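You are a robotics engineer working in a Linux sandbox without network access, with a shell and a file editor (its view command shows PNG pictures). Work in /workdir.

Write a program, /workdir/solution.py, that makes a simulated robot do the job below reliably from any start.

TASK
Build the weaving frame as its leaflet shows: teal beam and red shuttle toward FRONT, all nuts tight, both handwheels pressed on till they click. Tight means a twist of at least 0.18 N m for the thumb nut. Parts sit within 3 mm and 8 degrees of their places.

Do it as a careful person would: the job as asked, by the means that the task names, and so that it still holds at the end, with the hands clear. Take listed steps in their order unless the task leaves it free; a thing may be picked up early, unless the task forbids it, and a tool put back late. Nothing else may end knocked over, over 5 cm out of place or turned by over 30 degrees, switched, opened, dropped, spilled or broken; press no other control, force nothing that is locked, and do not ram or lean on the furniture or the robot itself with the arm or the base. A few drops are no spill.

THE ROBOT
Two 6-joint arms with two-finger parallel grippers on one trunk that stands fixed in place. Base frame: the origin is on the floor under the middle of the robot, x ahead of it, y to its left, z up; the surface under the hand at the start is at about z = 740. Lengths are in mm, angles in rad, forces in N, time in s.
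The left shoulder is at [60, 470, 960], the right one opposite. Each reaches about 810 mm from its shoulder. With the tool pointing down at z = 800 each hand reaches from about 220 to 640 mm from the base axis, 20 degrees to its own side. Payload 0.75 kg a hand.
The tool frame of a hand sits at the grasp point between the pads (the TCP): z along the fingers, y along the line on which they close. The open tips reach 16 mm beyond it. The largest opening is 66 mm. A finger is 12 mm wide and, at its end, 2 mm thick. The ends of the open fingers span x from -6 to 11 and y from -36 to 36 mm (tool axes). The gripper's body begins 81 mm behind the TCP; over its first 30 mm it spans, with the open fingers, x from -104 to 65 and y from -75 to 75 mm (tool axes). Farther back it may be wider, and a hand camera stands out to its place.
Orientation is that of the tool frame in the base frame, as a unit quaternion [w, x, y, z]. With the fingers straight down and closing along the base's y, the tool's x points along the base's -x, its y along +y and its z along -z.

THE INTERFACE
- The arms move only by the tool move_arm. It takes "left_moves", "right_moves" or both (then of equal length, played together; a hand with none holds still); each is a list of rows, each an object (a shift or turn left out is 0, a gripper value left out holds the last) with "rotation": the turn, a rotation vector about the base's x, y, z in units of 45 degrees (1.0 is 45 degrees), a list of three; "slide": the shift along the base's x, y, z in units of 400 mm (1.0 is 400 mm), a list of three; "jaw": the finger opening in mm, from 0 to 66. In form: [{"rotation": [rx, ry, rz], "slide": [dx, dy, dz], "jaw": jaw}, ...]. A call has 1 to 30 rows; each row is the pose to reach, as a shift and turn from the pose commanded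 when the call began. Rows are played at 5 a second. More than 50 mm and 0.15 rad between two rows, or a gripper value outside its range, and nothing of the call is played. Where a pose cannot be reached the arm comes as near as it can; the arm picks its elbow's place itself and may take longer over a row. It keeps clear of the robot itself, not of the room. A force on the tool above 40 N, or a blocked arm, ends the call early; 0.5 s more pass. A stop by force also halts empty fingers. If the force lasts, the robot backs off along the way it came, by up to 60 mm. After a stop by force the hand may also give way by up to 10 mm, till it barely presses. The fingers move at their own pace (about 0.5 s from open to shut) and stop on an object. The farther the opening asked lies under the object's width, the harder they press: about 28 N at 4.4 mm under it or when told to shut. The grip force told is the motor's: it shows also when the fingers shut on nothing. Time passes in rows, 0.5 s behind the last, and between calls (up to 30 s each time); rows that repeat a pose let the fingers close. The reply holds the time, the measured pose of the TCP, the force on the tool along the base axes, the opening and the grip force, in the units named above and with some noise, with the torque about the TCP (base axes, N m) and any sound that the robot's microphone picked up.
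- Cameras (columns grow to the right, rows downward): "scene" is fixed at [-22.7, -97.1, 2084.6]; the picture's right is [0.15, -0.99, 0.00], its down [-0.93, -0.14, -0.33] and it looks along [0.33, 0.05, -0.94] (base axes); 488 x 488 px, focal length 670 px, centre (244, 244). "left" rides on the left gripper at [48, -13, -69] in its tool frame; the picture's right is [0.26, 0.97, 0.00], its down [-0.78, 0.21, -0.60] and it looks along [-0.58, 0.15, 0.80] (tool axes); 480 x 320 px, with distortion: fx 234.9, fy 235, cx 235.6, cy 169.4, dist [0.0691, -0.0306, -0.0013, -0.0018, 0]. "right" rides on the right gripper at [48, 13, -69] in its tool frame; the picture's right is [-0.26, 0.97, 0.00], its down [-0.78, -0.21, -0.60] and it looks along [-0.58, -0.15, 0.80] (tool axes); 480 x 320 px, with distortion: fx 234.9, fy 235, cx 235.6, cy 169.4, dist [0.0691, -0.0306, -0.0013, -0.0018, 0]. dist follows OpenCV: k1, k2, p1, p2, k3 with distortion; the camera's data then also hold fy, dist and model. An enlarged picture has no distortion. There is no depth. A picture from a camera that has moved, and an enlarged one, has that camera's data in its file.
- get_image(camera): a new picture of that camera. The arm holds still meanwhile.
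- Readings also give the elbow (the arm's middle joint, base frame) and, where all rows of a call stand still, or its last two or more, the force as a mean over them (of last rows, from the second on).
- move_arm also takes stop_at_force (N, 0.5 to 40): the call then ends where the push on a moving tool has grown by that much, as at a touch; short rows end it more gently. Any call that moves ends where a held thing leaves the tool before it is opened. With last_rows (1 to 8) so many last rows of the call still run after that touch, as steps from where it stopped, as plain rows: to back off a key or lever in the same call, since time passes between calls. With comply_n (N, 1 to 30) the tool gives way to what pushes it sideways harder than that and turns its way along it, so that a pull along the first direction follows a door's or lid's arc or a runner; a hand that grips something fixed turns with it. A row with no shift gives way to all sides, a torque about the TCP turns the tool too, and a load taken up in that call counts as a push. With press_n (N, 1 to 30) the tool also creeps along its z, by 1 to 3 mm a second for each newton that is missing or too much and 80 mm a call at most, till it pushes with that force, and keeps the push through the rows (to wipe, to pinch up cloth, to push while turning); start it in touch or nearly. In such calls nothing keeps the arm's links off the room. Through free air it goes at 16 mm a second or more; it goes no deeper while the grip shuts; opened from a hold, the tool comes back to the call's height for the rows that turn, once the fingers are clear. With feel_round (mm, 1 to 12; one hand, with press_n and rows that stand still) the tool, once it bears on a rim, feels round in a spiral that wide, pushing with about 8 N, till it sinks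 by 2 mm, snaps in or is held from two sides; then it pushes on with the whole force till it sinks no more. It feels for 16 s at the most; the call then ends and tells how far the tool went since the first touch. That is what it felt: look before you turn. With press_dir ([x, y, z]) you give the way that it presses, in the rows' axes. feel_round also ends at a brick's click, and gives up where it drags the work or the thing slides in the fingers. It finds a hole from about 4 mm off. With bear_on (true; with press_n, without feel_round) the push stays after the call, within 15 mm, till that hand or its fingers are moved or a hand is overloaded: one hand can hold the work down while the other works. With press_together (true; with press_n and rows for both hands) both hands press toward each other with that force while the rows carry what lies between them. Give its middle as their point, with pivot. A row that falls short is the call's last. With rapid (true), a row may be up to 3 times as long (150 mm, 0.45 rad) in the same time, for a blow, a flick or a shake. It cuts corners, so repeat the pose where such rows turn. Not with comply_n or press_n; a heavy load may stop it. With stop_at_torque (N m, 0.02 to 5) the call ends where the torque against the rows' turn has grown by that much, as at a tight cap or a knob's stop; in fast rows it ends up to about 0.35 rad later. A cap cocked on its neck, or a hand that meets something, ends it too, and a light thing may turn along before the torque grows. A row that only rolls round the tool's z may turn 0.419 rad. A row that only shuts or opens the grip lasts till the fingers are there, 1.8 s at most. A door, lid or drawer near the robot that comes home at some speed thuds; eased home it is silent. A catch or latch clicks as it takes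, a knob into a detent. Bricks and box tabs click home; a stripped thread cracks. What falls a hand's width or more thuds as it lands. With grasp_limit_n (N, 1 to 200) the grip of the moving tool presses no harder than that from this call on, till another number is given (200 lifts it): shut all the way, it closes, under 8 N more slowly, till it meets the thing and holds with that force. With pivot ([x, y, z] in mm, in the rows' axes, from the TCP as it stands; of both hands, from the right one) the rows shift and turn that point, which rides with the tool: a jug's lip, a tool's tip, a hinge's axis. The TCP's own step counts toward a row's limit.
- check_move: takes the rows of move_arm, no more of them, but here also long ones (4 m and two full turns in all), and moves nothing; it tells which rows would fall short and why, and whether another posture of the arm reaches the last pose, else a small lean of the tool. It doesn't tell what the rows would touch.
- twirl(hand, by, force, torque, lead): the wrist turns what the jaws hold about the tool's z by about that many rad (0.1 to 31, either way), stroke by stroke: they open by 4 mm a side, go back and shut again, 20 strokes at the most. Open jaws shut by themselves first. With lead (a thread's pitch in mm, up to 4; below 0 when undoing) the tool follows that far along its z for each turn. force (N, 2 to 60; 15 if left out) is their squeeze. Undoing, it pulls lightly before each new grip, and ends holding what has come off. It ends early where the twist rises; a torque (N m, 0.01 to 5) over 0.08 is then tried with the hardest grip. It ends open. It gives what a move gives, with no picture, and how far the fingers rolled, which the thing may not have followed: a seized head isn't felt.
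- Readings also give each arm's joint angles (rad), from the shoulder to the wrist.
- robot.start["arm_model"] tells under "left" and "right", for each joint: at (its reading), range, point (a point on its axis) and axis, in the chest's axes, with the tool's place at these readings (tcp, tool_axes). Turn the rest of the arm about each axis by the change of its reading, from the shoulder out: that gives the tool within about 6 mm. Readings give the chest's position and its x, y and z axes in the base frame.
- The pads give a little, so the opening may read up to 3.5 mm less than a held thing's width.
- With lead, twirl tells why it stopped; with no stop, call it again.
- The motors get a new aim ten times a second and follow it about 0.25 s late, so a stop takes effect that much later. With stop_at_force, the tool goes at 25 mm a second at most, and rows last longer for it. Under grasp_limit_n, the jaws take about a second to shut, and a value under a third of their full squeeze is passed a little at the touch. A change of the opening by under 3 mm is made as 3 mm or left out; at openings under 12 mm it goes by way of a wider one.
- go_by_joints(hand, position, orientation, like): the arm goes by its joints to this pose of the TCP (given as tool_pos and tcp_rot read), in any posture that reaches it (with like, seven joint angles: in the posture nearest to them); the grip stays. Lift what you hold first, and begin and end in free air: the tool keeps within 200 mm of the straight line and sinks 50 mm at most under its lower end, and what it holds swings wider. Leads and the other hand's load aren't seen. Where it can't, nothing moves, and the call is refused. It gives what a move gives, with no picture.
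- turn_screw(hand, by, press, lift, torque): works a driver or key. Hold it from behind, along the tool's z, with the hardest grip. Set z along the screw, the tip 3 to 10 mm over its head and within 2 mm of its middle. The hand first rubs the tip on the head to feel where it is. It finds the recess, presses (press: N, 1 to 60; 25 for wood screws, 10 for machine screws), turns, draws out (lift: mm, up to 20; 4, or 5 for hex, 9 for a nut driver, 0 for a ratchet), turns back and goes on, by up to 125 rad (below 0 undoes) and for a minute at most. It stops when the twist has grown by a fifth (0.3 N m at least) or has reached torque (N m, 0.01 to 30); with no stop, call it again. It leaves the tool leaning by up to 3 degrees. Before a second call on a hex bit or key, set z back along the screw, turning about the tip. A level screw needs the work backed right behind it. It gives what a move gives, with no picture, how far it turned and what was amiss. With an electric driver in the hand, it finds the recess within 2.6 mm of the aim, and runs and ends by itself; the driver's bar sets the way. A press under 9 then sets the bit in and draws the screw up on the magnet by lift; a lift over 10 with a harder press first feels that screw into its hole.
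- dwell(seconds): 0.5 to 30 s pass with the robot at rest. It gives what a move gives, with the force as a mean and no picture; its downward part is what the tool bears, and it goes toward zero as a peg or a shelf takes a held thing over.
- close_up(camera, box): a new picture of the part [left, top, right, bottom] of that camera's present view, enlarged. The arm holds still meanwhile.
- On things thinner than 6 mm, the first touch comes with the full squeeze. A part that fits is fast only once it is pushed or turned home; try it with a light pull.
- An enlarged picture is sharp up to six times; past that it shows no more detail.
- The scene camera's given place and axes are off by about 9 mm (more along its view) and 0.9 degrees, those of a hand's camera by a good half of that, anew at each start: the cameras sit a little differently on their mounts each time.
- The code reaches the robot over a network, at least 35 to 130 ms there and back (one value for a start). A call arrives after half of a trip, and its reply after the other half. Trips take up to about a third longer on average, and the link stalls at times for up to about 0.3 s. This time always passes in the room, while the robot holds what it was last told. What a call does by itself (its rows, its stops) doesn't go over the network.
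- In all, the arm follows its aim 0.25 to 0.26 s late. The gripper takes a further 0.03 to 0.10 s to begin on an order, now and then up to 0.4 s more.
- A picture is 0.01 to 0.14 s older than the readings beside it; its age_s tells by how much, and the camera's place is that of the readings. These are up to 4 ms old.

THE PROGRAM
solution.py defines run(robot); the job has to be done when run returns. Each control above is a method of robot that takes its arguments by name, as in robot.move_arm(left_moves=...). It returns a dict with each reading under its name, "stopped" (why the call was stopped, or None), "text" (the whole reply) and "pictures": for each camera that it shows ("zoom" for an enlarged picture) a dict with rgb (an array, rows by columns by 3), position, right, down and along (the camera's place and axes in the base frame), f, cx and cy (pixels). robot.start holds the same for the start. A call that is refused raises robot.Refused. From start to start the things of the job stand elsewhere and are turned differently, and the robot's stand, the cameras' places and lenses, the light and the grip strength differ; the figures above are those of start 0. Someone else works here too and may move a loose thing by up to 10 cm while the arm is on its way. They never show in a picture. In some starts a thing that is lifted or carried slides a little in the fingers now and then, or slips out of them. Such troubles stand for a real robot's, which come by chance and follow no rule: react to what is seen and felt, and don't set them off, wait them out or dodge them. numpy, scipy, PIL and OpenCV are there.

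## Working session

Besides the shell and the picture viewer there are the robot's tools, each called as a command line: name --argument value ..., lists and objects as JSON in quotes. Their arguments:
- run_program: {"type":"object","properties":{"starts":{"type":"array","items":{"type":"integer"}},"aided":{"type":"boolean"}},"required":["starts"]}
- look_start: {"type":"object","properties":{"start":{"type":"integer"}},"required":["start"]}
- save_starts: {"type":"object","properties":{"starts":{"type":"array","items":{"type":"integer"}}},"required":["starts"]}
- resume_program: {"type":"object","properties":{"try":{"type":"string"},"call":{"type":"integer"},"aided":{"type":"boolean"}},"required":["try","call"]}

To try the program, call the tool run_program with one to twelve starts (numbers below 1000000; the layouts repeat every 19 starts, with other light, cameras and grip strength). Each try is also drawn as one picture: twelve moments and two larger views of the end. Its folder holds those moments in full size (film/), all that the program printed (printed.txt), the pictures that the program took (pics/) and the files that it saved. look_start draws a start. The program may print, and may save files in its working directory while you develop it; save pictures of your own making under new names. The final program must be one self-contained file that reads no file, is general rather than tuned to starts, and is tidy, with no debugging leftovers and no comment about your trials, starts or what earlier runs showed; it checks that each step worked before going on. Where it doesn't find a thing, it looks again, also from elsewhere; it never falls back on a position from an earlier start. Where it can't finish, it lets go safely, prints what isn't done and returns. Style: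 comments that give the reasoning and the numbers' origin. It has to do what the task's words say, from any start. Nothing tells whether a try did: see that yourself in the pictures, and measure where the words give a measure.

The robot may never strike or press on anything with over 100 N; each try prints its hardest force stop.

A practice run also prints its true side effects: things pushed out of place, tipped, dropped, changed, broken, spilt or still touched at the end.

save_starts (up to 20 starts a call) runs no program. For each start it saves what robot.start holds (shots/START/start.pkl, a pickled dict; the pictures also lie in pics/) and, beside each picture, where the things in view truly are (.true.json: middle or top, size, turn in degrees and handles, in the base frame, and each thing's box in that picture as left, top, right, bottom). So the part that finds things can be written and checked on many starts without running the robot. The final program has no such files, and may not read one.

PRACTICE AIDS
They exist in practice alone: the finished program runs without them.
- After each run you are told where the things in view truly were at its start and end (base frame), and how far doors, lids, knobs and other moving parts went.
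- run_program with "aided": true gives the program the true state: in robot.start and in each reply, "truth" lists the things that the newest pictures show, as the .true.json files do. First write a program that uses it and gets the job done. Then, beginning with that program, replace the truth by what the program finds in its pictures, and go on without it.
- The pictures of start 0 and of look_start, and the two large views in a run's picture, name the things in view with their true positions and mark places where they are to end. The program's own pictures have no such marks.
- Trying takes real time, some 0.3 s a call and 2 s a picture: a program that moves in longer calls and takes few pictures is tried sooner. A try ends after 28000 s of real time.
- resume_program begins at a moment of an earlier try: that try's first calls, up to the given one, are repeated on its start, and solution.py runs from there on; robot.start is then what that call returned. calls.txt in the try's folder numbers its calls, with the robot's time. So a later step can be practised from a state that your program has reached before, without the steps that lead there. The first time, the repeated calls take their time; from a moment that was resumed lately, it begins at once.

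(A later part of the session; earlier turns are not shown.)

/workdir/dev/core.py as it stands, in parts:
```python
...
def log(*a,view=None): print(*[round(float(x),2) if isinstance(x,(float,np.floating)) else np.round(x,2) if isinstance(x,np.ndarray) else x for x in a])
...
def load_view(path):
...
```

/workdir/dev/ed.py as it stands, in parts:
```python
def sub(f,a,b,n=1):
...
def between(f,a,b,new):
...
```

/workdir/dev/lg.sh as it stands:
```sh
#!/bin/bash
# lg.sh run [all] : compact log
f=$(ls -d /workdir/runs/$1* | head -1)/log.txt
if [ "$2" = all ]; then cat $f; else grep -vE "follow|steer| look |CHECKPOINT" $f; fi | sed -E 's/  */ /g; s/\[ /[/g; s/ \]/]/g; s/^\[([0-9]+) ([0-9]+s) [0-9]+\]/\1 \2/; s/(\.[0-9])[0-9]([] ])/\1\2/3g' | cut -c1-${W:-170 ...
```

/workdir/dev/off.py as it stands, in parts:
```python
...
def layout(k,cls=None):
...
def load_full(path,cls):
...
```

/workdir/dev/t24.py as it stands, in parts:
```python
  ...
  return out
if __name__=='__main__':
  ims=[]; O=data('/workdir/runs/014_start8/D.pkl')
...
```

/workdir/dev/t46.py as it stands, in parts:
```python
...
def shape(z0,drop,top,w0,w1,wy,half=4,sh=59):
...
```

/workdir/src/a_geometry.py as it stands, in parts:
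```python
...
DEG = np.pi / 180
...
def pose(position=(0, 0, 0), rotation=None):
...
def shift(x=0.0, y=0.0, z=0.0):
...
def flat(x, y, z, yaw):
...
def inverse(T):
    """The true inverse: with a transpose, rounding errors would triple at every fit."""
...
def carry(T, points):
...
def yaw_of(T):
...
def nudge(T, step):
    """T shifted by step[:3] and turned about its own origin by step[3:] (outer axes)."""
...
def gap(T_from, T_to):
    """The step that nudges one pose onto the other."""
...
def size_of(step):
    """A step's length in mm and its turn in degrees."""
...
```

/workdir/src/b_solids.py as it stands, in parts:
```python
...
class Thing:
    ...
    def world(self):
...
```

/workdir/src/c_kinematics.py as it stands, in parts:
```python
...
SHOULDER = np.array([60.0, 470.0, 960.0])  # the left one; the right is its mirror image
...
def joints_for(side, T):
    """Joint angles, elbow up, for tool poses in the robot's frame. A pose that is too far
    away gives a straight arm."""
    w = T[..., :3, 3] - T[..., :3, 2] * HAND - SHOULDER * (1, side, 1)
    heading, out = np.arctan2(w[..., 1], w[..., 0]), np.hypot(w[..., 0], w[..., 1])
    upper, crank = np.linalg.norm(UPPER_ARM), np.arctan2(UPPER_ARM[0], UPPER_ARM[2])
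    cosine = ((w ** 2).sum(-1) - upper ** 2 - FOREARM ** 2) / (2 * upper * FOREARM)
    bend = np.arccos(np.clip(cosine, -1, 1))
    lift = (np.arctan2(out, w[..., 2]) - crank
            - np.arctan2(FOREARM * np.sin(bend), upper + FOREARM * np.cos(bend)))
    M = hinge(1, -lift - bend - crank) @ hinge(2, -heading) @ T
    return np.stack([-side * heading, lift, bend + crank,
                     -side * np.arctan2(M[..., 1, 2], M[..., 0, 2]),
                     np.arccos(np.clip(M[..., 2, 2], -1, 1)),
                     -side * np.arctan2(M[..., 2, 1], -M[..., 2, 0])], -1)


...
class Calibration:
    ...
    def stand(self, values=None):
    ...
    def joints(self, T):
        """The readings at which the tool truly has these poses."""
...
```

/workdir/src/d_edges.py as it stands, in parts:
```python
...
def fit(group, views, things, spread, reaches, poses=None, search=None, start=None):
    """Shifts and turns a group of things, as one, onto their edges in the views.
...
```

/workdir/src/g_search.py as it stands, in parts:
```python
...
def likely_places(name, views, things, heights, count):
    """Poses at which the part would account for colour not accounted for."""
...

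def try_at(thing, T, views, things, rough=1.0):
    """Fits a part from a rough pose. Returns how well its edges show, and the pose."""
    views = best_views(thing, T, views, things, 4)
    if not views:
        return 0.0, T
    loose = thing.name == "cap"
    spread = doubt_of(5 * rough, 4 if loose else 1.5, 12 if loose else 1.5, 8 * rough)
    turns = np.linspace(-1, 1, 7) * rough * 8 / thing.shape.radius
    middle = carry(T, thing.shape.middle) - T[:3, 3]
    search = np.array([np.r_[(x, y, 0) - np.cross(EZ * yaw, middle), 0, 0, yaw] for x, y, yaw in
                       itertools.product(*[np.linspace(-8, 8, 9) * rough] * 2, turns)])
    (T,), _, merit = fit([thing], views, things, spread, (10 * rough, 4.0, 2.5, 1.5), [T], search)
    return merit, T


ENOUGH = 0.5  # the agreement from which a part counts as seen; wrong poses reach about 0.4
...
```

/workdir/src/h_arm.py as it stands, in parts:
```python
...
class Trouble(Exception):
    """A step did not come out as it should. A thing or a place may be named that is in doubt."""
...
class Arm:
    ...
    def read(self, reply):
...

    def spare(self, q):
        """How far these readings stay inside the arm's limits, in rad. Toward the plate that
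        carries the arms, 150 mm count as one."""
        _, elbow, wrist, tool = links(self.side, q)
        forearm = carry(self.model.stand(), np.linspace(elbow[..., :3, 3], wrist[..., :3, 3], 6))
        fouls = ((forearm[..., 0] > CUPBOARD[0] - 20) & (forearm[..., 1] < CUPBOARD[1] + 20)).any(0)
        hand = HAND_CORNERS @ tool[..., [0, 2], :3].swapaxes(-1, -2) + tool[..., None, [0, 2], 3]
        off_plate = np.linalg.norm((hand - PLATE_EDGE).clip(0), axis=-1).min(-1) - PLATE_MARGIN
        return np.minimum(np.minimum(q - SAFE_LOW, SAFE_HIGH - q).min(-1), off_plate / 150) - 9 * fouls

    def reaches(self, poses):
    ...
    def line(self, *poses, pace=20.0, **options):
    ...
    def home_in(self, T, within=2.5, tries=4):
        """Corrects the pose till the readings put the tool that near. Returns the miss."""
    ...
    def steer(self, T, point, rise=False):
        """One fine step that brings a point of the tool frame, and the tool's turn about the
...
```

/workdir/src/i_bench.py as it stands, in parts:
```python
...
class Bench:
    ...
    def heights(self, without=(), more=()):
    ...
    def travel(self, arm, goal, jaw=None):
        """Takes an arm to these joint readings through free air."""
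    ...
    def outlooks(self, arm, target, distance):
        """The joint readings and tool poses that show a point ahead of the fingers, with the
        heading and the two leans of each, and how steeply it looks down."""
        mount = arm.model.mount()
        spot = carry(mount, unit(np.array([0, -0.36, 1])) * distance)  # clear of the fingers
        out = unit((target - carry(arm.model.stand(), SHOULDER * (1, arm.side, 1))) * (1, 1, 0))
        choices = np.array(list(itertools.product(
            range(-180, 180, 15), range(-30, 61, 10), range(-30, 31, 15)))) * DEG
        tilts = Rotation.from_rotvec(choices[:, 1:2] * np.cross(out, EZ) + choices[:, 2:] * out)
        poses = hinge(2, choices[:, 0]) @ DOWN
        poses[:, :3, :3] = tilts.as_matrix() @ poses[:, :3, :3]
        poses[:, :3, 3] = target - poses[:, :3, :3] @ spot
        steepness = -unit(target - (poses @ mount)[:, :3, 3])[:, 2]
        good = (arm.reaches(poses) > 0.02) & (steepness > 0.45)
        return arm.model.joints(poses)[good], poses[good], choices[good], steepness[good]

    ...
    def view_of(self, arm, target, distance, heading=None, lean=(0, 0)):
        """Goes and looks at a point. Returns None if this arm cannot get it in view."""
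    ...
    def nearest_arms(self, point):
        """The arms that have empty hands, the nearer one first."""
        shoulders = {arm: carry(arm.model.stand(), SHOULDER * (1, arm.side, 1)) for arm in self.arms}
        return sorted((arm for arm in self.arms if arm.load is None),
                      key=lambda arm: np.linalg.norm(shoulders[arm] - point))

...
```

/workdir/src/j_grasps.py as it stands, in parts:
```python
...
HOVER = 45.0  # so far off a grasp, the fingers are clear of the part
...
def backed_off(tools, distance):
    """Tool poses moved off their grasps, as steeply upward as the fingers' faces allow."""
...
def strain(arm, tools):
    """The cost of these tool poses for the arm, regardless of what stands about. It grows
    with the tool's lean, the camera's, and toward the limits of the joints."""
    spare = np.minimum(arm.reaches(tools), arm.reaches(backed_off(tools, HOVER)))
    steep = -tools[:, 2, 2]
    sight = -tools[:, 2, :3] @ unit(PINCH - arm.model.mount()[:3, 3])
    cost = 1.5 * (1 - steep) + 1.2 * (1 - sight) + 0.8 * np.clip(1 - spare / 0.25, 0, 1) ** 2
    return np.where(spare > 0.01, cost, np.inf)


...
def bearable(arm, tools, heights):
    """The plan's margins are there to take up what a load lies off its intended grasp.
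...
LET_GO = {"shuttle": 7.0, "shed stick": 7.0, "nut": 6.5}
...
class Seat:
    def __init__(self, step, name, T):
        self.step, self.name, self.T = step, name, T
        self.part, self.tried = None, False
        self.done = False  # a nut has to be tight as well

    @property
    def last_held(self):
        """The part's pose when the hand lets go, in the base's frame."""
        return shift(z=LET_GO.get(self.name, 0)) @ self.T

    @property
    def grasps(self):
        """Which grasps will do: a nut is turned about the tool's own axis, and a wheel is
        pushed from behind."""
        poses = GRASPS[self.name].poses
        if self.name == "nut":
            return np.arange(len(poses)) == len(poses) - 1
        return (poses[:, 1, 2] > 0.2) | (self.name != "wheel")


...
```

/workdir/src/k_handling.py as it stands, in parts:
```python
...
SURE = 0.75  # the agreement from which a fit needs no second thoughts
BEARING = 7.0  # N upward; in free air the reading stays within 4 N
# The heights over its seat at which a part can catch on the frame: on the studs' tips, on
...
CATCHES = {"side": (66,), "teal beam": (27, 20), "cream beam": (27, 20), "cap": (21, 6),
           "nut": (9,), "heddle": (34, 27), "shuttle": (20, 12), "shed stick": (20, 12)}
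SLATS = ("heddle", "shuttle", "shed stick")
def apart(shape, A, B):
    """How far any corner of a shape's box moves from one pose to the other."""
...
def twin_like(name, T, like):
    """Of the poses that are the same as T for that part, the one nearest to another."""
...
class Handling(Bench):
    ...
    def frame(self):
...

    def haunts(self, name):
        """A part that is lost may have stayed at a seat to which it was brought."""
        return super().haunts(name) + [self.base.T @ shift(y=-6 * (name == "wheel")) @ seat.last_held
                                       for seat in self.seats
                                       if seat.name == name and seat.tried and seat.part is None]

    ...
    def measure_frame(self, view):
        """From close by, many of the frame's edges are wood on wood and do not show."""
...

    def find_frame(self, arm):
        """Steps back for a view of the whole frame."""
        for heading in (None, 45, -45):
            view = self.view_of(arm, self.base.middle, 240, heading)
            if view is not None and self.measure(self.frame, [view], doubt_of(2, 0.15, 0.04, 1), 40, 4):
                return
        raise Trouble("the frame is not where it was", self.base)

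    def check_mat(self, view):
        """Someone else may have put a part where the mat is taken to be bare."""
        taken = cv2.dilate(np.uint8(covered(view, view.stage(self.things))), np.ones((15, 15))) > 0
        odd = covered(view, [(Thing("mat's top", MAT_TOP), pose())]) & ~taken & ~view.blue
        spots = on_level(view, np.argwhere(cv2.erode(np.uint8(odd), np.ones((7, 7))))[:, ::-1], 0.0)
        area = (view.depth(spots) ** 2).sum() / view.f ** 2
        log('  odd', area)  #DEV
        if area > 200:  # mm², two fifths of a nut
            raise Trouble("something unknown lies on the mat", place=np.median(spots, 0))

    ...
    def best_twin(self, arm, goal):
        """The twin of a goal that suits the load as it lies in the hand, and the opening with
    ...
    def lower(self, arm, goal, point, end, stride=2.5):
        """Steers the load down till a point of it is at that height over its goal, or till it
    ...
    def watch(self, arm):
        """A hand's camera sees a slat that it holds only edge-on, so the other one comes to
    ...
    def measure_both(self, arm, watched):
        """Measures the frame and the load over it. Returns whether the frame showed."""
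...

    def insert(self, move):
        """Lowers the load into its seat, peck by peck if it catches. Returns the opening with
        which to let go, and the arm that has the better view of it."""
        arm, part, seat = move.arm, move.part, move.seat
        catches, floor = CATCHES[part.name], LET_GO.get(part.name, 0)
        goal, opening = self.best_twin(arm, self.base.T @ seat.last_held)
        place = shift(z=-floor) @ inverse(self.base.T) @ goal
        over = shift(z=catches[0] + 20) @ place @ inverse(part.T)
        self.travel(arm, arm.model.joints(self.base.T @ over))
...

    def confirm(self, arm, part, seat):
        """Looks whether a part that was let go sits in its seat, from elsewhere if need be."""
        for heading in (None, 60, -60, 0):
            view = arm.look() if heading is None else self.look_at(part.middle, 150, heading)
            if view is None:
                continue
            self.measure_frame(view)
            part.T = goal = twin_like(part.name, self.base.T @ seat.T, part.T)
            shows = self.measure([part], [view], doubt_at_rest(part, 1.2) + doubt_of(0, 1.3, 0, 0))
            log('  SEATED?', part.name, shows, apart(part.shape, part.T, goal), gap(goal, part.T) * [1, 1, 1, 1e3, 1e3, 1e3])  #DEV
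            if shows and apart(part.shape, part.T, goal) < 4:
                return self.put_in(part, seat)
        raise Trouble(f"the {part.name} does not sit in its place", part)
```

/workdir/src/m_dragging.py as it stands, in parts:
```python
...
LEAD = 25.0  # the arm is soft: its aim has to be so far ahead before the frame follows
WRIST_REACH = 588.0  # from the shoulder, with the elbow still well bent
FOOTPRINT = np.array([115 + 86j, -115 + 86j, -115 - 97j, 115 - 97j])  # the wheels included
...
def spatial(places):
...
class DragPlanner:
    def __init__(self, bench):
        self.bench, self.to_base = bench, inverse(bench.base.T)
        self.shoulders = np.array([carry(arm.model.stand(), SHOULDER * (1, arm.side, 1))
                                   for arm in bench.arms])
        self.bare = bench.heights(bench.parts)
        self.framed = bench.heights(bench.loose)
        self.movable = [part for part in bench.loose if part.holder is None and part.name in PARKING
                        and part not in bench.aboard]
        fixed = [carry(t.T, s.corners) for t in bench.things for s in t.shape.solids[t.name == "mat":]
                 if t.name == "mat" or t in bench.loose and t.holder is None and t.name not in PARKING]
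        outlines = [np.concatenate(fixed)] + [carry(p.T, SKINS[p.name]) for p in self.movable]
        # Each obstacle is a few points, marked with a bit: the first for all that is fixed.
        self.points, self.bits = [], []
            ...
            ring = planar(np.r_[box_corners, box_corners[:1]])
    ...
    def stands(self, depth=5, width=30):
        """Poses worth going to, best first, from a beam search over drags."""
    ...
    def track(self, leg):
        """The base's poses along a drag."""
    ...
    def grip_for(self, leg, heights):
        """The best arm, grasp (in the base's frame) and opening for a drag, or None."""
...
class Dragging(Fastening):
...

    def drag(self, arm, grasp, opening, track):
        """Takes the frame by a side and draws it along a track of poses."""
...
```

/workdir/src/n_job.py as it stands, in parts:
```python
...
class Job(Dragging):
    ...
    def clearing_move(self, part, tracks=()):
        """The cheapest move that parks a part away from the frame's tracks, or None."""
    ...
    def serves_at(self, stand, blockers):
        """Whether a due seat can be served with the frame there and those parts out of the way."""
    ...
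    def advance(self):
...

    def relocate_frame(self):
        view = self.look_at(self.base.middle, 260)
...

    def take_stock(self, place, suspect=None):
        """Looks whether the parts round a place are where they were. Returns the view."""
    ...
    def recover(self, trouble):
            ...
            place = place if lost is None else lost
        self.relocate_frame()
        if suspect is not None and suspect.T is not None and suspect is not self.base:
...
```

```bash
cd /workdir/dev; cat > /tmp/e1.py <<'EOF'
from ed import *
between('k_handling','    def insert(self, move):','    def confirm(','''    def hover(self, arm, goal, height):
        """Takes the load straight up to a height over its goal, and only then squares it."""
        part = arm.load
        tool = shift(z=height) @ goal @ inverse(part.T)
        low = carry(part.world, part.shape.corners)[:, 2].min() - carry(goal, part.shape.corners)[:, 2].min()
        if low < height:
            arm.line(shift(z=height + 5 - low) @ arm.tool, pace=10)
        arm.line(shift(z=5) @ tool, tool, pace=12)
        if size_of(gap(arm.tool, tool))[0] > 8 and arm.home_in(shift(z=3) @ tool, 4) > 8:
            raise Trouble(f"the {arm.name} arm does not get the {part.name} over its place")

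    def insert(self, move):
        """Lowers the load into its seat, with a look after each place where it can catch.
        Returns the opening with which to let go, and the arm that has the better view."""
        arm, part, seat = move.arm, move.part, move.seat
        catches, floor = CATCHES[part.name], LET_GO.get(part.name, 0)
        goal, opening = self.best_twin(arm, self.base.T @ seat.last_held)
        place = shift(z=-floor) @ inverse(self.base.T) @ goal
        over = shift(z=catches[0] + 20) @ place @ inverse(part.T)
        self.travel(arm, arm.model.joints(self.base.T @ over))
        watched, stalled, failures = False, False, 0
        for peck in range(24):
            if not watched and (failures == 3 or peck == 0 and part.name in SLATS):
                watched = self.watch(arm)
            # The hand and its load may hide nearly all of the frame.
            if not self.measure_both(arm, watched) and peck == 0:
                self.find_frame(arm)
                self.travel(arm, arm.model.joints(self.base.T @ over))
                watched = watched and self.watch(arm)
                self.measure_both(arm, watched)
            goal = twin_like(part.name, self.base.T @ place, part.world)
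            height = part.world[2, 3] - goal[2, 3]
            tilted = apart(part.shape, part.world, shift(z=height) @ goal) > 3
            log('  peck', peck, 'height', height, tilted, gap(part.world, goal) * [1, 1, 1, 1e3, 1e3, 1e3])  #DEV
            if height < floor + 1.5 and not tilted:
                return opening, arm.other if watched else arm
            failures += stalled or tilted and peck > 0
            if failures > 10:
                break
            # What the cameras cannot tell is found by trying a little to the side.
            goal = nudge(goal, self.rng.normal(0, 0.12 * min(failures, 5), 6) * (1, 1, 0, 0, 0, 0.008))
            tool = goal @ inverse(part.T)
            if not bearable(arm, np.array([shift(z=floor) @ tool]), self.heights())[0]:
                raise Trouble(f"the {part.name} has turned too far in the fingers")
            if peck == 0 or tilted:
                height = catches[0] + 7
                self.hover(arm, goal, height)
            elif stalled:
                arm.steer(shift(z=height + 5) @ tool, part.T[:3, 3], rise=True)
            depth = max([catch - 4.5 for catch in catches if catch < height + 2.5], default=0)
            if depth == 0 and height > floor + 10:
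                arm.line(shift(z=floor + 4) @ tool, pace=8)
            depth = depth if depth > floor + 3 else floor
            stalled = self.lower(arm, goal, np.zeros(3), depth, 2.0) > depth + 1.5
        raise Trouble(f"the {part.name} does not go in")

''')
between('k_handling','    def find_frame(self, arm):','    def check_mat(','''    def find_frame(self, *arms):
        """Steps back for a view of the whole frame, and searches for it if it has moved."""
        last, views = self.base.T, []
        riders = [(part, inverse(last) @ part.T) for part in self.frame[1:]]
        rest = [thing for thing in self.things if thing not in self.frame + self.aboard]
        for distance, heading in ((240, None), (300, 45), (300, -45), (380, 0)):
            for arm in arms or self.nearest_arms(self.base.middle):
                view = self.view_of(arm, self.base.middle, distance, heading)
                if view is not None:
                    views.append(view)
                    break
            else:
                continue
            tries = [try_at(self.base, last, views, rest, 1, riders)]
            if tries[0][0] < 0.65:
                bare = self.heights(self.parts)
                tries += [try_at(self.base, T, views, rest, 2, riders)
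                          for T in likely_places("base", views, rest, bare, 2) if T[:3, 0] @ last[:3, 0] > 0]
                tries += [try_at(self.base, T, views, rest, 1, riders) for _, T in tries]
            merit, T = max(tries, key=lambda pair: pair[0])
            log('  frame', [round(m, 2) for m, _ in tries], gap(last, T) * [1, 1, 1, 1e3, 1e3, 1e3])  #DEV
            if merit > ENOUGH:
                self.put_frame(flat(*T[:2, 3], 0, yaw_of(T)))
                self.measure_frame(view)
                return
        raise Trouble("the frame is not to be found", self.base)

''')
sub('k_handling','''    def haunts(self, name):
        """A part that is lost''','''    @property
    def aboard(self):
        """The loose parts that lie on the base, and go where it goes."""
        return [part for part in self.loose if part.holder is None and part.T is not None
                and (np.abs(carry(inverse(self.base.T), part.middle)[:2]) < (115, 86)).all()]

    def put_frame(self, T):
        motion = T @ inverse(self.base.T)
        for part in self.frame + self.aboard:
            part.T = motion @ part.T

    def haunts(self, name):
        """A part that is lost''')
between('m_dragging','''    @property
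    def aboard''','    def drag(self','')
between('n_job','    def relocate_frame(self):','    def take_stock(','')
sub('n_job','self.relocate_frame()','self.find_frame()')
sub('g_search','''def try_at(thing, T, views, things, rough=1.0):
    """Fits a part from a rough pose. Returns how well its edges show, and the pose."""''','''def try_at(thing, T, views, things, rough=1.0, riders=()):
    """Fits a part from a rough pose, with the (thing, pose on it) pairs that ride on it.
    Returns how well the edges show, and the pose."""''')
sub('g_search','''    (T,), _, merit = fit([thing], views, things, spread, (10 * rough, 4.0, 2.5, 1.5), [T], search)
    return merit, T''','''    group, poses = zip((thing, T), *[(rider, T @ on) for rider, on in riders])
    poses, _, merit = fit(group, views, things, spread, (10 * rough, 4.0, 2.5, 1.5), poses, search)
    return merit, poses[0]''')
sub('i_bench','''        """The arms that have empty hands, the nearer one first."""
        shoulders = {arm: carry(arm.model.stand(), SHOULDER * (1, arm.side, 1)) for arm in self.arms}
        return sorted((arm for arm in self.arms if arm.load is None),
                      key=lambda arm: np.linalg.norm(shoulders[arm] - point))''','''        """The arms, the nearer one first; but one with a load comes last."""
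        return sorted(self.arms, key=lambda arm: (arm.load is not None, np.linalg.norm(arm.shoulder - point)))''')
sub('i_bench','carry(arm.model.stand(), SHOULDER * (1, arm.side, 1))) * (1, 1, 0))','arm.shoulder) * (1, 1, 0))')
sub('h_arm','''    def spare(self, q):''','''    @property
    def shoulder(self):
        return carry(self.model.stand(), SHOULDER * (1, self.side, 1))

    def spare(self, q):''')
sub('m_dragging','''np.array([carry(arm.model.stand(), SHOULDER * (1, arm.side, 1))
                                   for arm in bench.arms])''','np.array([arm.shoulder for arm in bench.arms])')
sub('c_kinematics','np.clip(cosine, -1, 1)','np.clip(cosine, -1, 0.99)')
sub('c_kinematics','away gives a straight arm.','away gives a nearly straight arm.')
sub('j_grasps','''    spare = np.minimum(arm.reaches(tools), arm.reaches(backed_off(tools, HOVER)))
''','''    q = arm.model.joints(np.array([tools, backed_off(tools, HOVER)]))
    # A nearly stretched arm steers poorly; keeping the elbow bent costs only 8 mm of reach.
    spare = np.minimum(np.minimum(arm.spare(q[0]), arm.spare(q[1])), q[..., 2].min(0) - 0.6)
''')
sub('j_grasps','0.8 * np.clip(1 - spare / 0.25, 0, 1) ** 2','1.2 * np.clip(1 - spare / 0.25, 0, 1) ** 2')
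sub('m_dragging','WRIST_REACH = 588.0','WRIST_REACH = 585.0')
EOF
cat ed.py; python /tmp/e1.py; cat core.py | head -20; ./lg.sh 045 all | tail -30
```

```text
def sub(f,a,b,n=1):
    f='/workdir/src/'+f if not f.startswith('/') else f
    s=open(f).read(); assert a in s,(f,a); open(f,'w').write(s.replace(a,b,n))
def between(f,a,b,new):
    f='/workdir/src/'+f; s=open(f).read(); i=s.index(a); j=s.index(b,i) if b else len(s); open(f,'w').write(s[:i]+new+s[j:])
import sys,os,pickle,time,json,glob
sys.path.insert(0,'/workdir/dev')
for f in sorted(glob.glob('/workdir/src/*.py')): exec(compile(open(f).read(),f,'exec'))
np.set_printoptions(suppress=True,linewidth=200)
def log(*a,view=None): print(*[round(float(x),2) if isinstance(x,(float,np.floating)) else np.round(x,2) if isinstance(x,np.ndarray) else x for x in a])
from show import sheet
campose=camera_pose; VERBOSE=False
def load_view(path):
    d=pickle.load(open(path,'rb')); d['rgb']=cv2.imdecode(d['rgb'],1) if d['rgb'].ndim<3 else d['rgb']; v=View(dict(rgb=d['rgb'],f=d['f'],cx=d['centre'][0]+.5,cy=d['centre'][1]+.5),d['T'],d['tint'])
    v.riders=[(Thing(n,fingers_shape(w) if n=='fingers' else BODY if n=='body' else SHAPES[n],T),T) for n,T,w in d['riders']]; v.things=[Thing(n,SHAPES[n],T) for n,T in d.get('things',[])]; return v
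def overlay(view,things,sc=2,only=None,gain=1):
    im=cv2.resize(np.clip(view.rgb*gain,0,255).astype(np.uint8),None,fx=sc,fy=sc,interpolation=cv2.INTER_CUBIC)
    st=view.stage(things)
    for t,_ in st:
        if only and t.name not in only or t.name in('table','body'): continue
        e=Edges(view,st,t,1.5,spacing=4./sc)
        if not e.count: continue
        off,w=e.nearest(np.zeros(e.count),1.3)
        for (u,v),ww in zip(view.project(e.points),w):
            cv2.circle(im,(int(round(((u+.5)*sc-.5)*16)),int(round(((v+.5)*sc-.5)*16))),12,(0,255,0) if ww>.25 else (255,0,255),-1,cv2.LINE_AA,4)
1027 1518s follow left 14 [0.97 -0.54 1.4 -0.1 0.8 3.5] [2.4 -8.3 -0.5]
1028 1518s #30 look left True [-0.2 -0.3 -0.1 -0.2 -0.5 0.7] 1
1029 1524s follow left 16 [-1.48 0.91 -1.6 -5.9 -5.1 -8.5] [-5.4 6.2 0.7]
1030 1524s #31 look left True [0. -0.2 0.4 0.4 1.3 -0.3] 2
1031 1531s follow left 23 [0.08 1.37 -1.3 3.1 -1.5 5.0] [2.5 -1.4 -0.0]
1032 1531s #32 look left True [-0.1 -0.8 -0.1 -3.1 -2.1 3.4] 13
1033 1536s follow left 10 [2.19 -2.15 0.7 0.4 -9.7 4.6] [-3. 0.7 -0.1]
1034 1536s #33 look left True [-0.1 -0.1 -0.2 -0.7 1.4 -3.6] 5
1035 1542s follow left 20 [-1.68 1.7 2.18 -9.7 5.2 -6.9] [-1.4 6.9 0.0]
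1036 1542s #34 look left True [-0.4 -0.3 0.4 0.3 1.2 -0.3] 4
1037 1549s follow left 20 [-1.83 1.08 -4.2 0.5 -5.8 -2.1] [3.7 -1.1 -0.3]
1038 1549s #35 look left True [-0. -0.3 -0.5 -1. -1.3 1.5] 4
1039 1554s follow left 13 [1.88 -3.86 4.4 -7.2 -5.1 -0.3] [-4.4 4.6 -0.1]
1040 1554s #36 look left True [0.5 0.7 -0.3 2.7 -0.5 -0.5] 11
1041 1559s follow left 13 [1.88 1.75 -0.6 0.5 -0.9 -2.5] [-4.3 7.5 -0.3]
1042 1559s #37 look left True [-0.2 -0.2 -0.2 1.5 -0.5 -0.5] 1
1043 1565s follow left 20 [1.04 1. -2.5 1.63 -2.0 8.8] [1.7 -1.9 -1.3]
1044 1565s #38 look left True [0.1 -0.5 0.1 -0.1 0.4 0.7] 2
1045 1573s follow left 25 [-2.53 -3.43 4.1 -8.5 -1.7 -6.9] [-4.4 6.5 0.7]
1046 1573s #39 look left True [0.2 -0.3 0.3 -0.2 2.1 0.3] 2
1047 1579s follow left 18 [-0.26 3.93 -5.1 10.2 -3.3 -2.7] [2.5 -2.1 -0.1]
1048 1579s #40 look left True [0.2 -0.5 -0.1 -0.5 0.7 1.9] 3
1049 1585s follow left 19 [1.46 0.02 0.7 -6.8 -7.3 -0.2] [-2.0 6.1 0.8]
1050 1585s #41 look left True [-0.2 0.1 -0.1 1.8 0.7 0.4] 2
1051 1590s follow left 10 [-0.72 -1.63 2.8 5.6 0.5 5.0] [-1.1 1.8 0.9]
1052 1590s #42 look left True [0. -0.6 3.2 -8. -2.1 -3.2] 113
1052 1590s TROUBLE not to be found: base
1052 1590s CHECKPOINT 1052
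1052 1590s END False ['shed stick']
1053 1594s follow left 20 [-1.72 0.38 -1.4 0.1 1.0 6.4] [1.7 -1.1 1.4]Traceback (most recent call last):
  File "/tmp/e1.py", line 1, in <module>
    from ed import *
ModuleNotFoundError: No module named 'ed'
```

```bash
cd /workdir/dev; cat > ed.py <<'EOF'
def _p(f): return f if f.startswith('/') else '/workdir/src/'+f+('' if f.endswith('.py') else '.py')
def sub(f,a,b,n=1):
    f=_p(f); s=open(f).read(); assert a in s,(f,a); open(f,'w').write(s.replace(a,b,n))
def between(f,a,b,new):
    f=_p(f); s=open(f).read(); i=s.index(a); j=s.index(b,i) if b else len(s); open(f,'w').write(s[:i]+new+s[j:])
EOF
cp -r ../src /tmp/src_backup_0950; PYTHONPATH=. python /tmp/e1.py; ./lg.sh 045 all | grep -n "TROUBLE\|CHECKP\|measure base\|look" | sed -n 20,50p | cut -c1-170; ls ../runs/045*/state
```

```text
74:952 1425s measure base 17 tries 0 0.7 [0.32 0.44 0.4 -0.2 -0.9 0.8]
92:967 1438s #12 look left True [-0.3 -0.3 0.1 1.1 0.7 -0.4] 2
93:968 1438s #13 look right True [-0.2 -0.1 0.1 0.7 1.9 1.6] 3
94:968 1438s measure base 17 tries 0 0.85 [-0.17 -0.2 -0.1 0.0 -0.2 0.2]
95:968 1438s measure base 17 tries 0 0.72 [-0.2 -0.46 0.3 -0.4 -1.1 -6.0]
103:973 1444s #14 look left True [0. -0.1 0. 1. 1.1 -0.3] 1
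104:974 1444s #15 look right False [0. 0. 0. 0. 0. 0.] False
105:974 1444s measure base 17 tries 0 0.87 [0.38 0.4 -0.1 -0. -0.1 5.1]
106:974 1444s measure base 17 tries 0 0.55 [-1.53 -1.5 -0.2 0.2 0.9 -5.7]
112:977 1448s #16 look left True [0.1 -0.2 -0. 0.6 0.3 0.2] 0
113:978 1448s #17 look right True [0.4 -0.6 0.3 1.2 0.6 4.1] 6
114:978 1448s measure base 17 tries 0 0.88 [0.38 4.7 -0.1 0.0 -0.3 -9.3]
115:978 1448s measure base 17 tries 0 0.5 [-0.1 -0.02 0.29 -0.1 -0.4 -5.9]
122:982 1452s #18 look left True [0.2 -0.1 -0.1 0.6 0.7 0.2] 1
123:983 1452s #19 look right True [1.7 0.2 -2.7 -7.7 11.5 0.1] 75
124:983 1452s measure base 17 tries 0 0 [0. 0. 0. 0. 0. 0.]
125:983 1452s measure base 17 tries 0 0 [0. 0. 0. 0. 0. 0.]
141:995 1463s #20 look left True [0.2 -0.1 0. 0.5 0.7 0.2] 0
142:996 1463s #21 look right True [0. 0.1 -0. 0.6 1.5 1.8] 2
143:996 1463s measure base 17 tries 0 0 [0. 0. 0. 0. 0. 0.]
144:996 1463s measure base 17 tries 0 0.01 [-0.48 0.2 -0.0 -0.0 0. -2.8]
156:1005 1472s #22 look left True [0. 0.1 -0.1 0.3 0.4 -0.1] 0
157:1006 1472s #23 look right True [0.2 -0.2 -0.1 0.6 0.8 1.4] 1
158:1006 1472s measure base 17 tries 0 0 [0. 0. 0. 0. 0. 0.]
159:1006 1472s measure base 17 tries 0 0.09 [-0.91 0.2 0. -0.0 -0.0 -1.2]
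167:1011 1477s #24 look left True [-0. 0.1 -0.2 0.2 0.4 -0.1] 0
168:1012 1477s #25 look right True [0.2 0.3 0.1 -0.5 0.5 2.1] 2
169:1012 1477s measure base 17 tries 0 0 [0. 0. 0. 0. 0. 0.]
170:1012 1477s measure base 17 tries 0 0.09 [-1.14 0.2 0.0 -0.0 -0.0 -0.4]
172:1012 1477s TROUBLE the shed stick does not show in the hand
173:1012 1477s CHECKPOINT 1012
1012.pkl
1052.pkl
898.pkl
933.pkl
```

```bash
cd /workdir/dev; cat > t46.py <<'EOF'
from off import *
import core
b=load_full(glob.glob('/workdir/runs/045*/state/1012.pkl')[0],Job)
d=glob.glob('/workdir/runs/045*/views')[0]
T0=[p.T for p in b.parts]
for n in (26,27,28,30):
    for p,T in zip(b.parts,T0): p.T=T
    v=load_view(f'{d}/{n:03d}.pkl'); b.view_of=lambda *a:v
    t=time.time()
    try: b.find_frame()
    except Trouble as e: print(e)
    print(n,time.time()-t)
EOF
python t46.py
```

```text
  frame [np.float64(0.29), np.float64(-0.07), np.float64(-0.02), np.float64(0.31), np.float64(-0.05), np.float64(-0.01)] [ -4.02   9.35   0.02 -11.83   0.32  15.71]
  frame [np.float64(0.24), np.float64(-0.09), np.float64(-0.02), np.float64(0.25), np.float64(-0.09), np.float64(-0.01)] [-5.96 -0.01 -0.01 -8.74 -0.77 17.84]
  frame [np.float64(0.24), np.float64(-0.09), np.float64(-0.03), np.float64(0.24), np.float64(-0.07), np.float64(-0.03)] [-5.95  0.05 -0.01 -7.31 -1.04 18.3 ]
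  frame [np.float64(0.23), np.float64(-0.1), np.float64(-0.03), np.float64(0.23), np.float64(-0.1), np.float64(-0.02)] [-5.93  0.07 -0.03 -6.48 -1.29 18.68]
the frame is not to be found
26 15.241793394088745
  frame [np.float64(0.17), np.float64(0.01), np.float64(0.8), np.float64(0.27), np.float64(0.01), np.float64(0.8)] [-2.01 19.17 -0.4  -1.04 -2.03 22.05]
  measure base 17 tries 0 0.81 [-0.08 -0.   -0.16 -0.32 -0.48  0.83]
27 2.1568517684936523
  frame [np.float64(0.4), np.float64(0.09), np.float64(0.4), np.float64(0.09)] [-5.97  0.93 -0.23  2.   -1.11 22.51]
  frame [np.float64(0.38), np.float64(0.11), np.float64(-0.02), np.float64(0.51), np.float64(0.11), np.float64(-0.02)] [-4.05 10.06 -0.14  1.8  -1.14 22.57]
  measure base 17 tries 0 0.51 [-0.02 -0.04 -0.01 -0.05 -0.2   0.37]
28 3.2580506801605225
  frame [np.float64(0.2), np.float64(0.71), np.float64(-0.02), np.float64(0.19), np.float64(0.72), np.float64(-0.03)] [-2.02 19.97 -0.56 -2.55 -0.88 22.06]
  measure base 17 tries 0 0.73 [-0.07 -0.   -0.1  -0.1  -0.23 -0.35]
30 2.109473943710327
```

```bash
cd /workdir/dev; (timeout 560 python sim.py 0 1 2 3 4 5 6 7 q > /tmp/simA.txt 2>&1 &) ; timeout 560 python sim.py 8 9 10 12 13 15 16 17 18 q > /tmp/simB.txt 2>&1; cat /tmp/simA.txt /tmp/simB.txt
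```

```text
0 OK drags 4 parks 3 8s 
1 OK drags 3 parks 5 8s 
2 OK drags 2 parks 3 6s 
3 OK drags 4 parks 2 7s 
4 FAIL drags 2 parks 5 50s side:l2.5 DRAG:l(51,52,-33) side:l2.6 cream:r2.4 teal :r2.5 cap:l2.3 cap:l2.4 nut:l2.4>park[-92, 323, 0] DRAG:r(-32,29,-57) cap:l5.1>park[-3, 26, 22] cap:r2.2 cap:l12.4>park[24, 209, 10] cap:l9.1>park[94, 55, 6] cap:r4.4 nut:l2.3 nut:l2.5 nut:r3.2 nut:l4.7>park[-26, 26, 16] nut:r2.4 TROUBLE no way to bring the wheel to its place
5 OK drags 7 parks 4 11s 
6 OK drags 4 parks 7 13s 
7 OK drags 3 parks 2 9s 
8 OK drags 1 parks 4 6s 
9 OK drags 1 parks 4 7s 
10 FAIL drags 1 parks 2 11s side:l2.4 nut:r2.2>park[-142, -283, 0] nut:l2.2>park[-87, 311, 0] DRAG:l(-33,44,-8) side:l4.1 teal :r2.2 cream:r2.2 cap:l2.2 cap:l2.8 cap:l7.0 TROUBLE no way to bring the cap to its place
12 OK drags 2 parks 2 5s 
13 OK drags 5 parks 5 15s 
15 OK drags 5 parks 4 11s 
16 OK drags 2 parks 2 5s 
17 FAIL drags 2 parks 2 12s side:l2.2 nut:r2.2>park[-119, -291, 0] DRAG:l(46,46,-29) side:l2.4 cream:r2.3 teal :r2.3 cap:l2.2 cap:l2.2 DRAG:r(-33,22,-58) cap:l5.1>park[-47, 25, 22] cap:r2.2 TROUBLE no way to bring the cap to its place
18 FAIL drags 1 parks 3 52s side:r2.2 side:l2.6 teal :r2.2 cream:r2.2 cap:l2.3 cap:l5.0 nut:r2.2>park[-119, -291, 0] DRAG:r(-39,20,-34) cap:l2.5 cap:l5.7>park[-77, 230, 6] cap:r2.2 nut:r2.9 nut:r2.9 nut:r3.3 nut:l4.8>park[-37, 162, 0] nut:r2.6 TROUBLE no way to bring the wheel to its place
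```

```bash
cd /workdir/dev; python v.py 045 26 28 s=1 raw
```

```text
(no output)
```

View /workdir/pics/a.png

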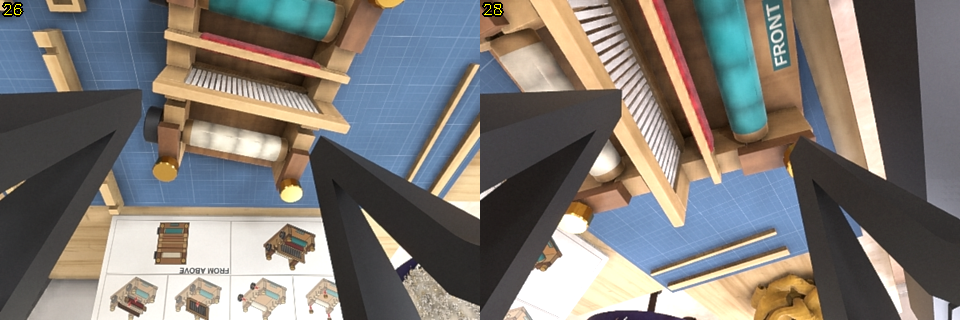

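```bash
cd /workdir/dev; cat > /tmp/e2.py <<'EOF'
from ed import *
between('k_handling','            tries = [try_at(self.base, last, views, rest, 1, riders)]','    def check_mat(','''            best = try_at(self.base, last, views, rest, 1, riders)
            if best[0] < FRAME_SEEN:
                places = [shift(x, y) @ last for x, y in itertools.product((-26, 0, 26), repeat=2)]
                places += [T for T in likely_places("base", views, rest, self.heights(self.parts), 2)
                           if T[:3, 0] @ last[:3, 0] > 0]
                for rough in (1.8, 1):
                    tries = sorted((try_at(self.base, T, views, rest, rough, riders) for T in places),
                                   key=lambda pair: -pair[0])
                    best, places = tries[0], [T for _, T in tries[:3]]
            log('  frame', best[0], gap(last, best[1]) * [1, 1, 1, 1e3, 1e3, 1e3])  #DEV
            if best[0] > (FRAME_SEEN if len(views) < 3 else ENOUGH):
                self.put_frame(flat(*best[1][:2, 3], 0, yaw_of(best[1])))
                self.measure_frame(view)
                return
        raise Trouble("the frame is not to be found", self.base)

''')
sub('k_handling','''BEARING = 7.0''','''FRAME_SEEN = 0.6  # from afar; a frame that is off along its long edges reaches 0.5
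BEARING = 7.0''')
sub('k_handling','''            if not self.measure_both(arm, watched) and peck == 0:
                self.find_frame(arm)
                self.travel(arm, arm.model.joints(self.base.T @ over))
                watched = watched and self.watch(arm)
                self.measure_both(arm, watched)
''','''            shows = self.measure_both(arm, watched)
            if not shows and peck == 0:
                self.find_frame(arm)
                self.travel(arm, arm.model.joints(self.base.T @ over))
                watched = watched and self.watch(arm)
                shows = self.measure_both(arm, watched)
            if not shows and watched:
                raise Trouble("the frame is not where it was", self.base)
''')
EOF
PYTHONPATH=. python /tmp/e2.py; python t46.py
```

```text
  frame 0.72 [-1.39 19.34 -0.87 -2.62 -3.77 21.14]
  measure base 17 tries 0 0.73 [-0.55 -0.01 -0.03 -0.12 -0.7   1.02]
26 3.932619571685791
  frame 0.8 [-2.   19.17 -0.39 -0.95 -2.24 21.99]
  measure base 17 tries 0 0.8 [-0.09 -0.01 -0.16 -0.32 -0.48  0.88]
27 4.9676220417022705
  frame 0.77 [-2.19 19.01 -0.2  -2.1   0.71 20.31]
  measure base 17 tries 0 0.76 [ 0.01  0.08 -0.03 -0.11 -0.21  0.9 ]
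28 3.34381103515625
  frame 0.72 [-2.01 19.99 -0.53 -2.28 -1.15 22.1 ]
  measure base 17 tries 0 0.73 [-0.07 -0.02 -0.1  -0.1  -0.24 -0.39]
30 4.884312868118286
```

```bash
cd /workdir/dev; cat > diag.py <<'EOF'
# top view of a bench and why make_way fails
from off import *
import core
def topview(b,extra=(),sc=1.0):
    W,H=int(900*sc),int(620*sc); im=np.full((H,W,3),235,np.uint8)
    px=lambda p:np.rint(np.c_[(450-p[...,1].ravel())*sc,(240-p[...,0].ravel())*sc]).astype(np.int32)
    col={'mat':(200,160,120),'base':(90,130,170),'side':(120,190,230),'cap':(40,70,130),'nut':(0,190,240),'wheel':(30,30,30),'teal beam':(160,160,0),'cream beam':(210,240,250),'heddle':(140,200,220),'shuttle':(60,60,220),'shed stick':(40,60,100)}
    for t in sorted(b.things,key=lambda t:(t.name!='mat',t.name!='base',t.world[2,3])):
        if t.name=='table': continue
        for k,s in enumerate(t.shape.solids):
            c=cv2.convexHull(px(carry(t.world,s.corners))); cv2.fillConvexPoly(im,c,col[t.name] if t.name!='mat' or k==0 else (150,200,220)); cv2.polylines(im,[c],True,(0,0,0),1)
    for a in b.arms: cv2.circle(im,tuple(px(a.shoulder[None])[0].tolist()),int(585*sc),(0,0,255),1)
    x0=b.arms[0].model.stand()[0,3]+152; cv2.line(im,(0,int((240-x0)*sc)),(W,int((240-x0)*sc)),(0,0,0),2)
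    for T in extra: cv2.polylines(im,[px(carry(T,spatial(FOOTPRINT)))],True,(0,140,0),1)
    return im
def why(b,n=400):
    pl=DragPlanner(b); st=pl.stands(); r=collections.Counter()
    for s in st[:n]:
        bl=[p for k,p in enumerate(pl.movable) if s.blockers&2<<k]
        if not s.legs: r['nolegs']+=1; continue
        h=b.heights(b.frame+b.aboard+bl); g=[pl.grip_for(l,h) for l in s.legs]
        if None in g: r['grip']+=1; continue
        if not b.serves_at(s,bl): r['serves']+=1; continue
        if bl and b.clearing_move(bl[0],[pl.track(l) for l in s.legs]) is None: r['clear '+bl[0].name]+=1; continue
        r['ok']+=1
    print(len(st),dict(r)); return pl,st
EOF
cat > sim.py <<'EOF'
# offline run of the planners with a teleporting executor
from diag import *
class Sim(Job):
    n=0
    def carry_out(self,m):
        p=m.part; self.n+=1
        self.say.append(f"{p.name[:5]}:{m.arm.name[0]}{m.cost:.1f}"+('' if m.seat else f'>park{m.goal[:3,3].round().astype(int).tolist()}'))
        p.T=m.goal if m.seat is None else self.base.T@m.seat.T
        if m.seat: p.seat=m.seat; m.seat.part=p; m.seat.done=True
    def drag(self,arm,grasp,opening,track):
        self.n+=1; T=nudge(track[-1],self.rng.normal(0,1,6)*(3,3,0,0,0,0.03)); self.put_frame(T)
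        self.say.append(f"DRAG:{arm.name[0]}({T[0,3]:.0f},{T[1,3]:.0f},{yaw_of(T)/DEG:.0f})")
import core
if 'v' not in sys.argv: core.log=lambda *a,**k:None
def play(k,seed):
    b=layout(k,Sim); b.say=[]; t=time.time(); b.rng=np.random.default_rng(seed)
    try:
        while b.due and b.n<50: b.advance()
    except Trouble as e: b.say.append('TROUBLE '+str(e))
    d=sum('DRAG' in s for s in b.say); pk=sum('park' in s for s in b.say)
    print(k,seed,'OK' if not b.due else 'FAIL',f'drags {d} parks {pk} {time.time()-t:.0f}s',' '.join(b.say) if b.due or 'q' not in sys.argv else '',flush=True)
    return b
if __name__=='__main__':
  ims=[]
  for k in [int(a) for a in sys.argv[1:] if a.isdigit()]:
    for seed in os.environ.get('SEED','0').split(','):
        b=play(k,int(seed))
        if b.due and 'd' in sys.argv:
            pl,st=why(b); ims.append(topview(b,[s.T for s in st[:3]],0.8))
  if ims:
    ims+=[ims[0]*0]*(len(ims)%2); cv2.imwrite('/workdir/pics/a.png',np.vstack([np.hstack(ims[i:i+2]) for i in range(0,len(ims),2)]))
EOF
timeout 570 python sim.py 10 17 4 18 q d | cut -c1-60
```

```text
10 0 FAIL drags 1 parks 2 12s side:l2.4 nut:r2.2>park[-142, 
151 {'serves': 150, 'nolegs': 1}
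17 0 FAIL drags 2 parks 2 11s side:l2.2 nut:r2.2>park[-119, 
151 {'nolegs': 1, 'serves': 149, 'grip': 1}
4 0 FAIL drags 2 parks 5 53s side:l2.5 DRAG:l(51,52,-33) sid
151 {'nolegs': 1, 'serves': 145, 'grip': 5}
18 0 FAIL drags 1 parks 3 51s side:r2.2 side:l2.6 teal :r2.2
151 {'nolegs': 1, 'serves': 150}
```

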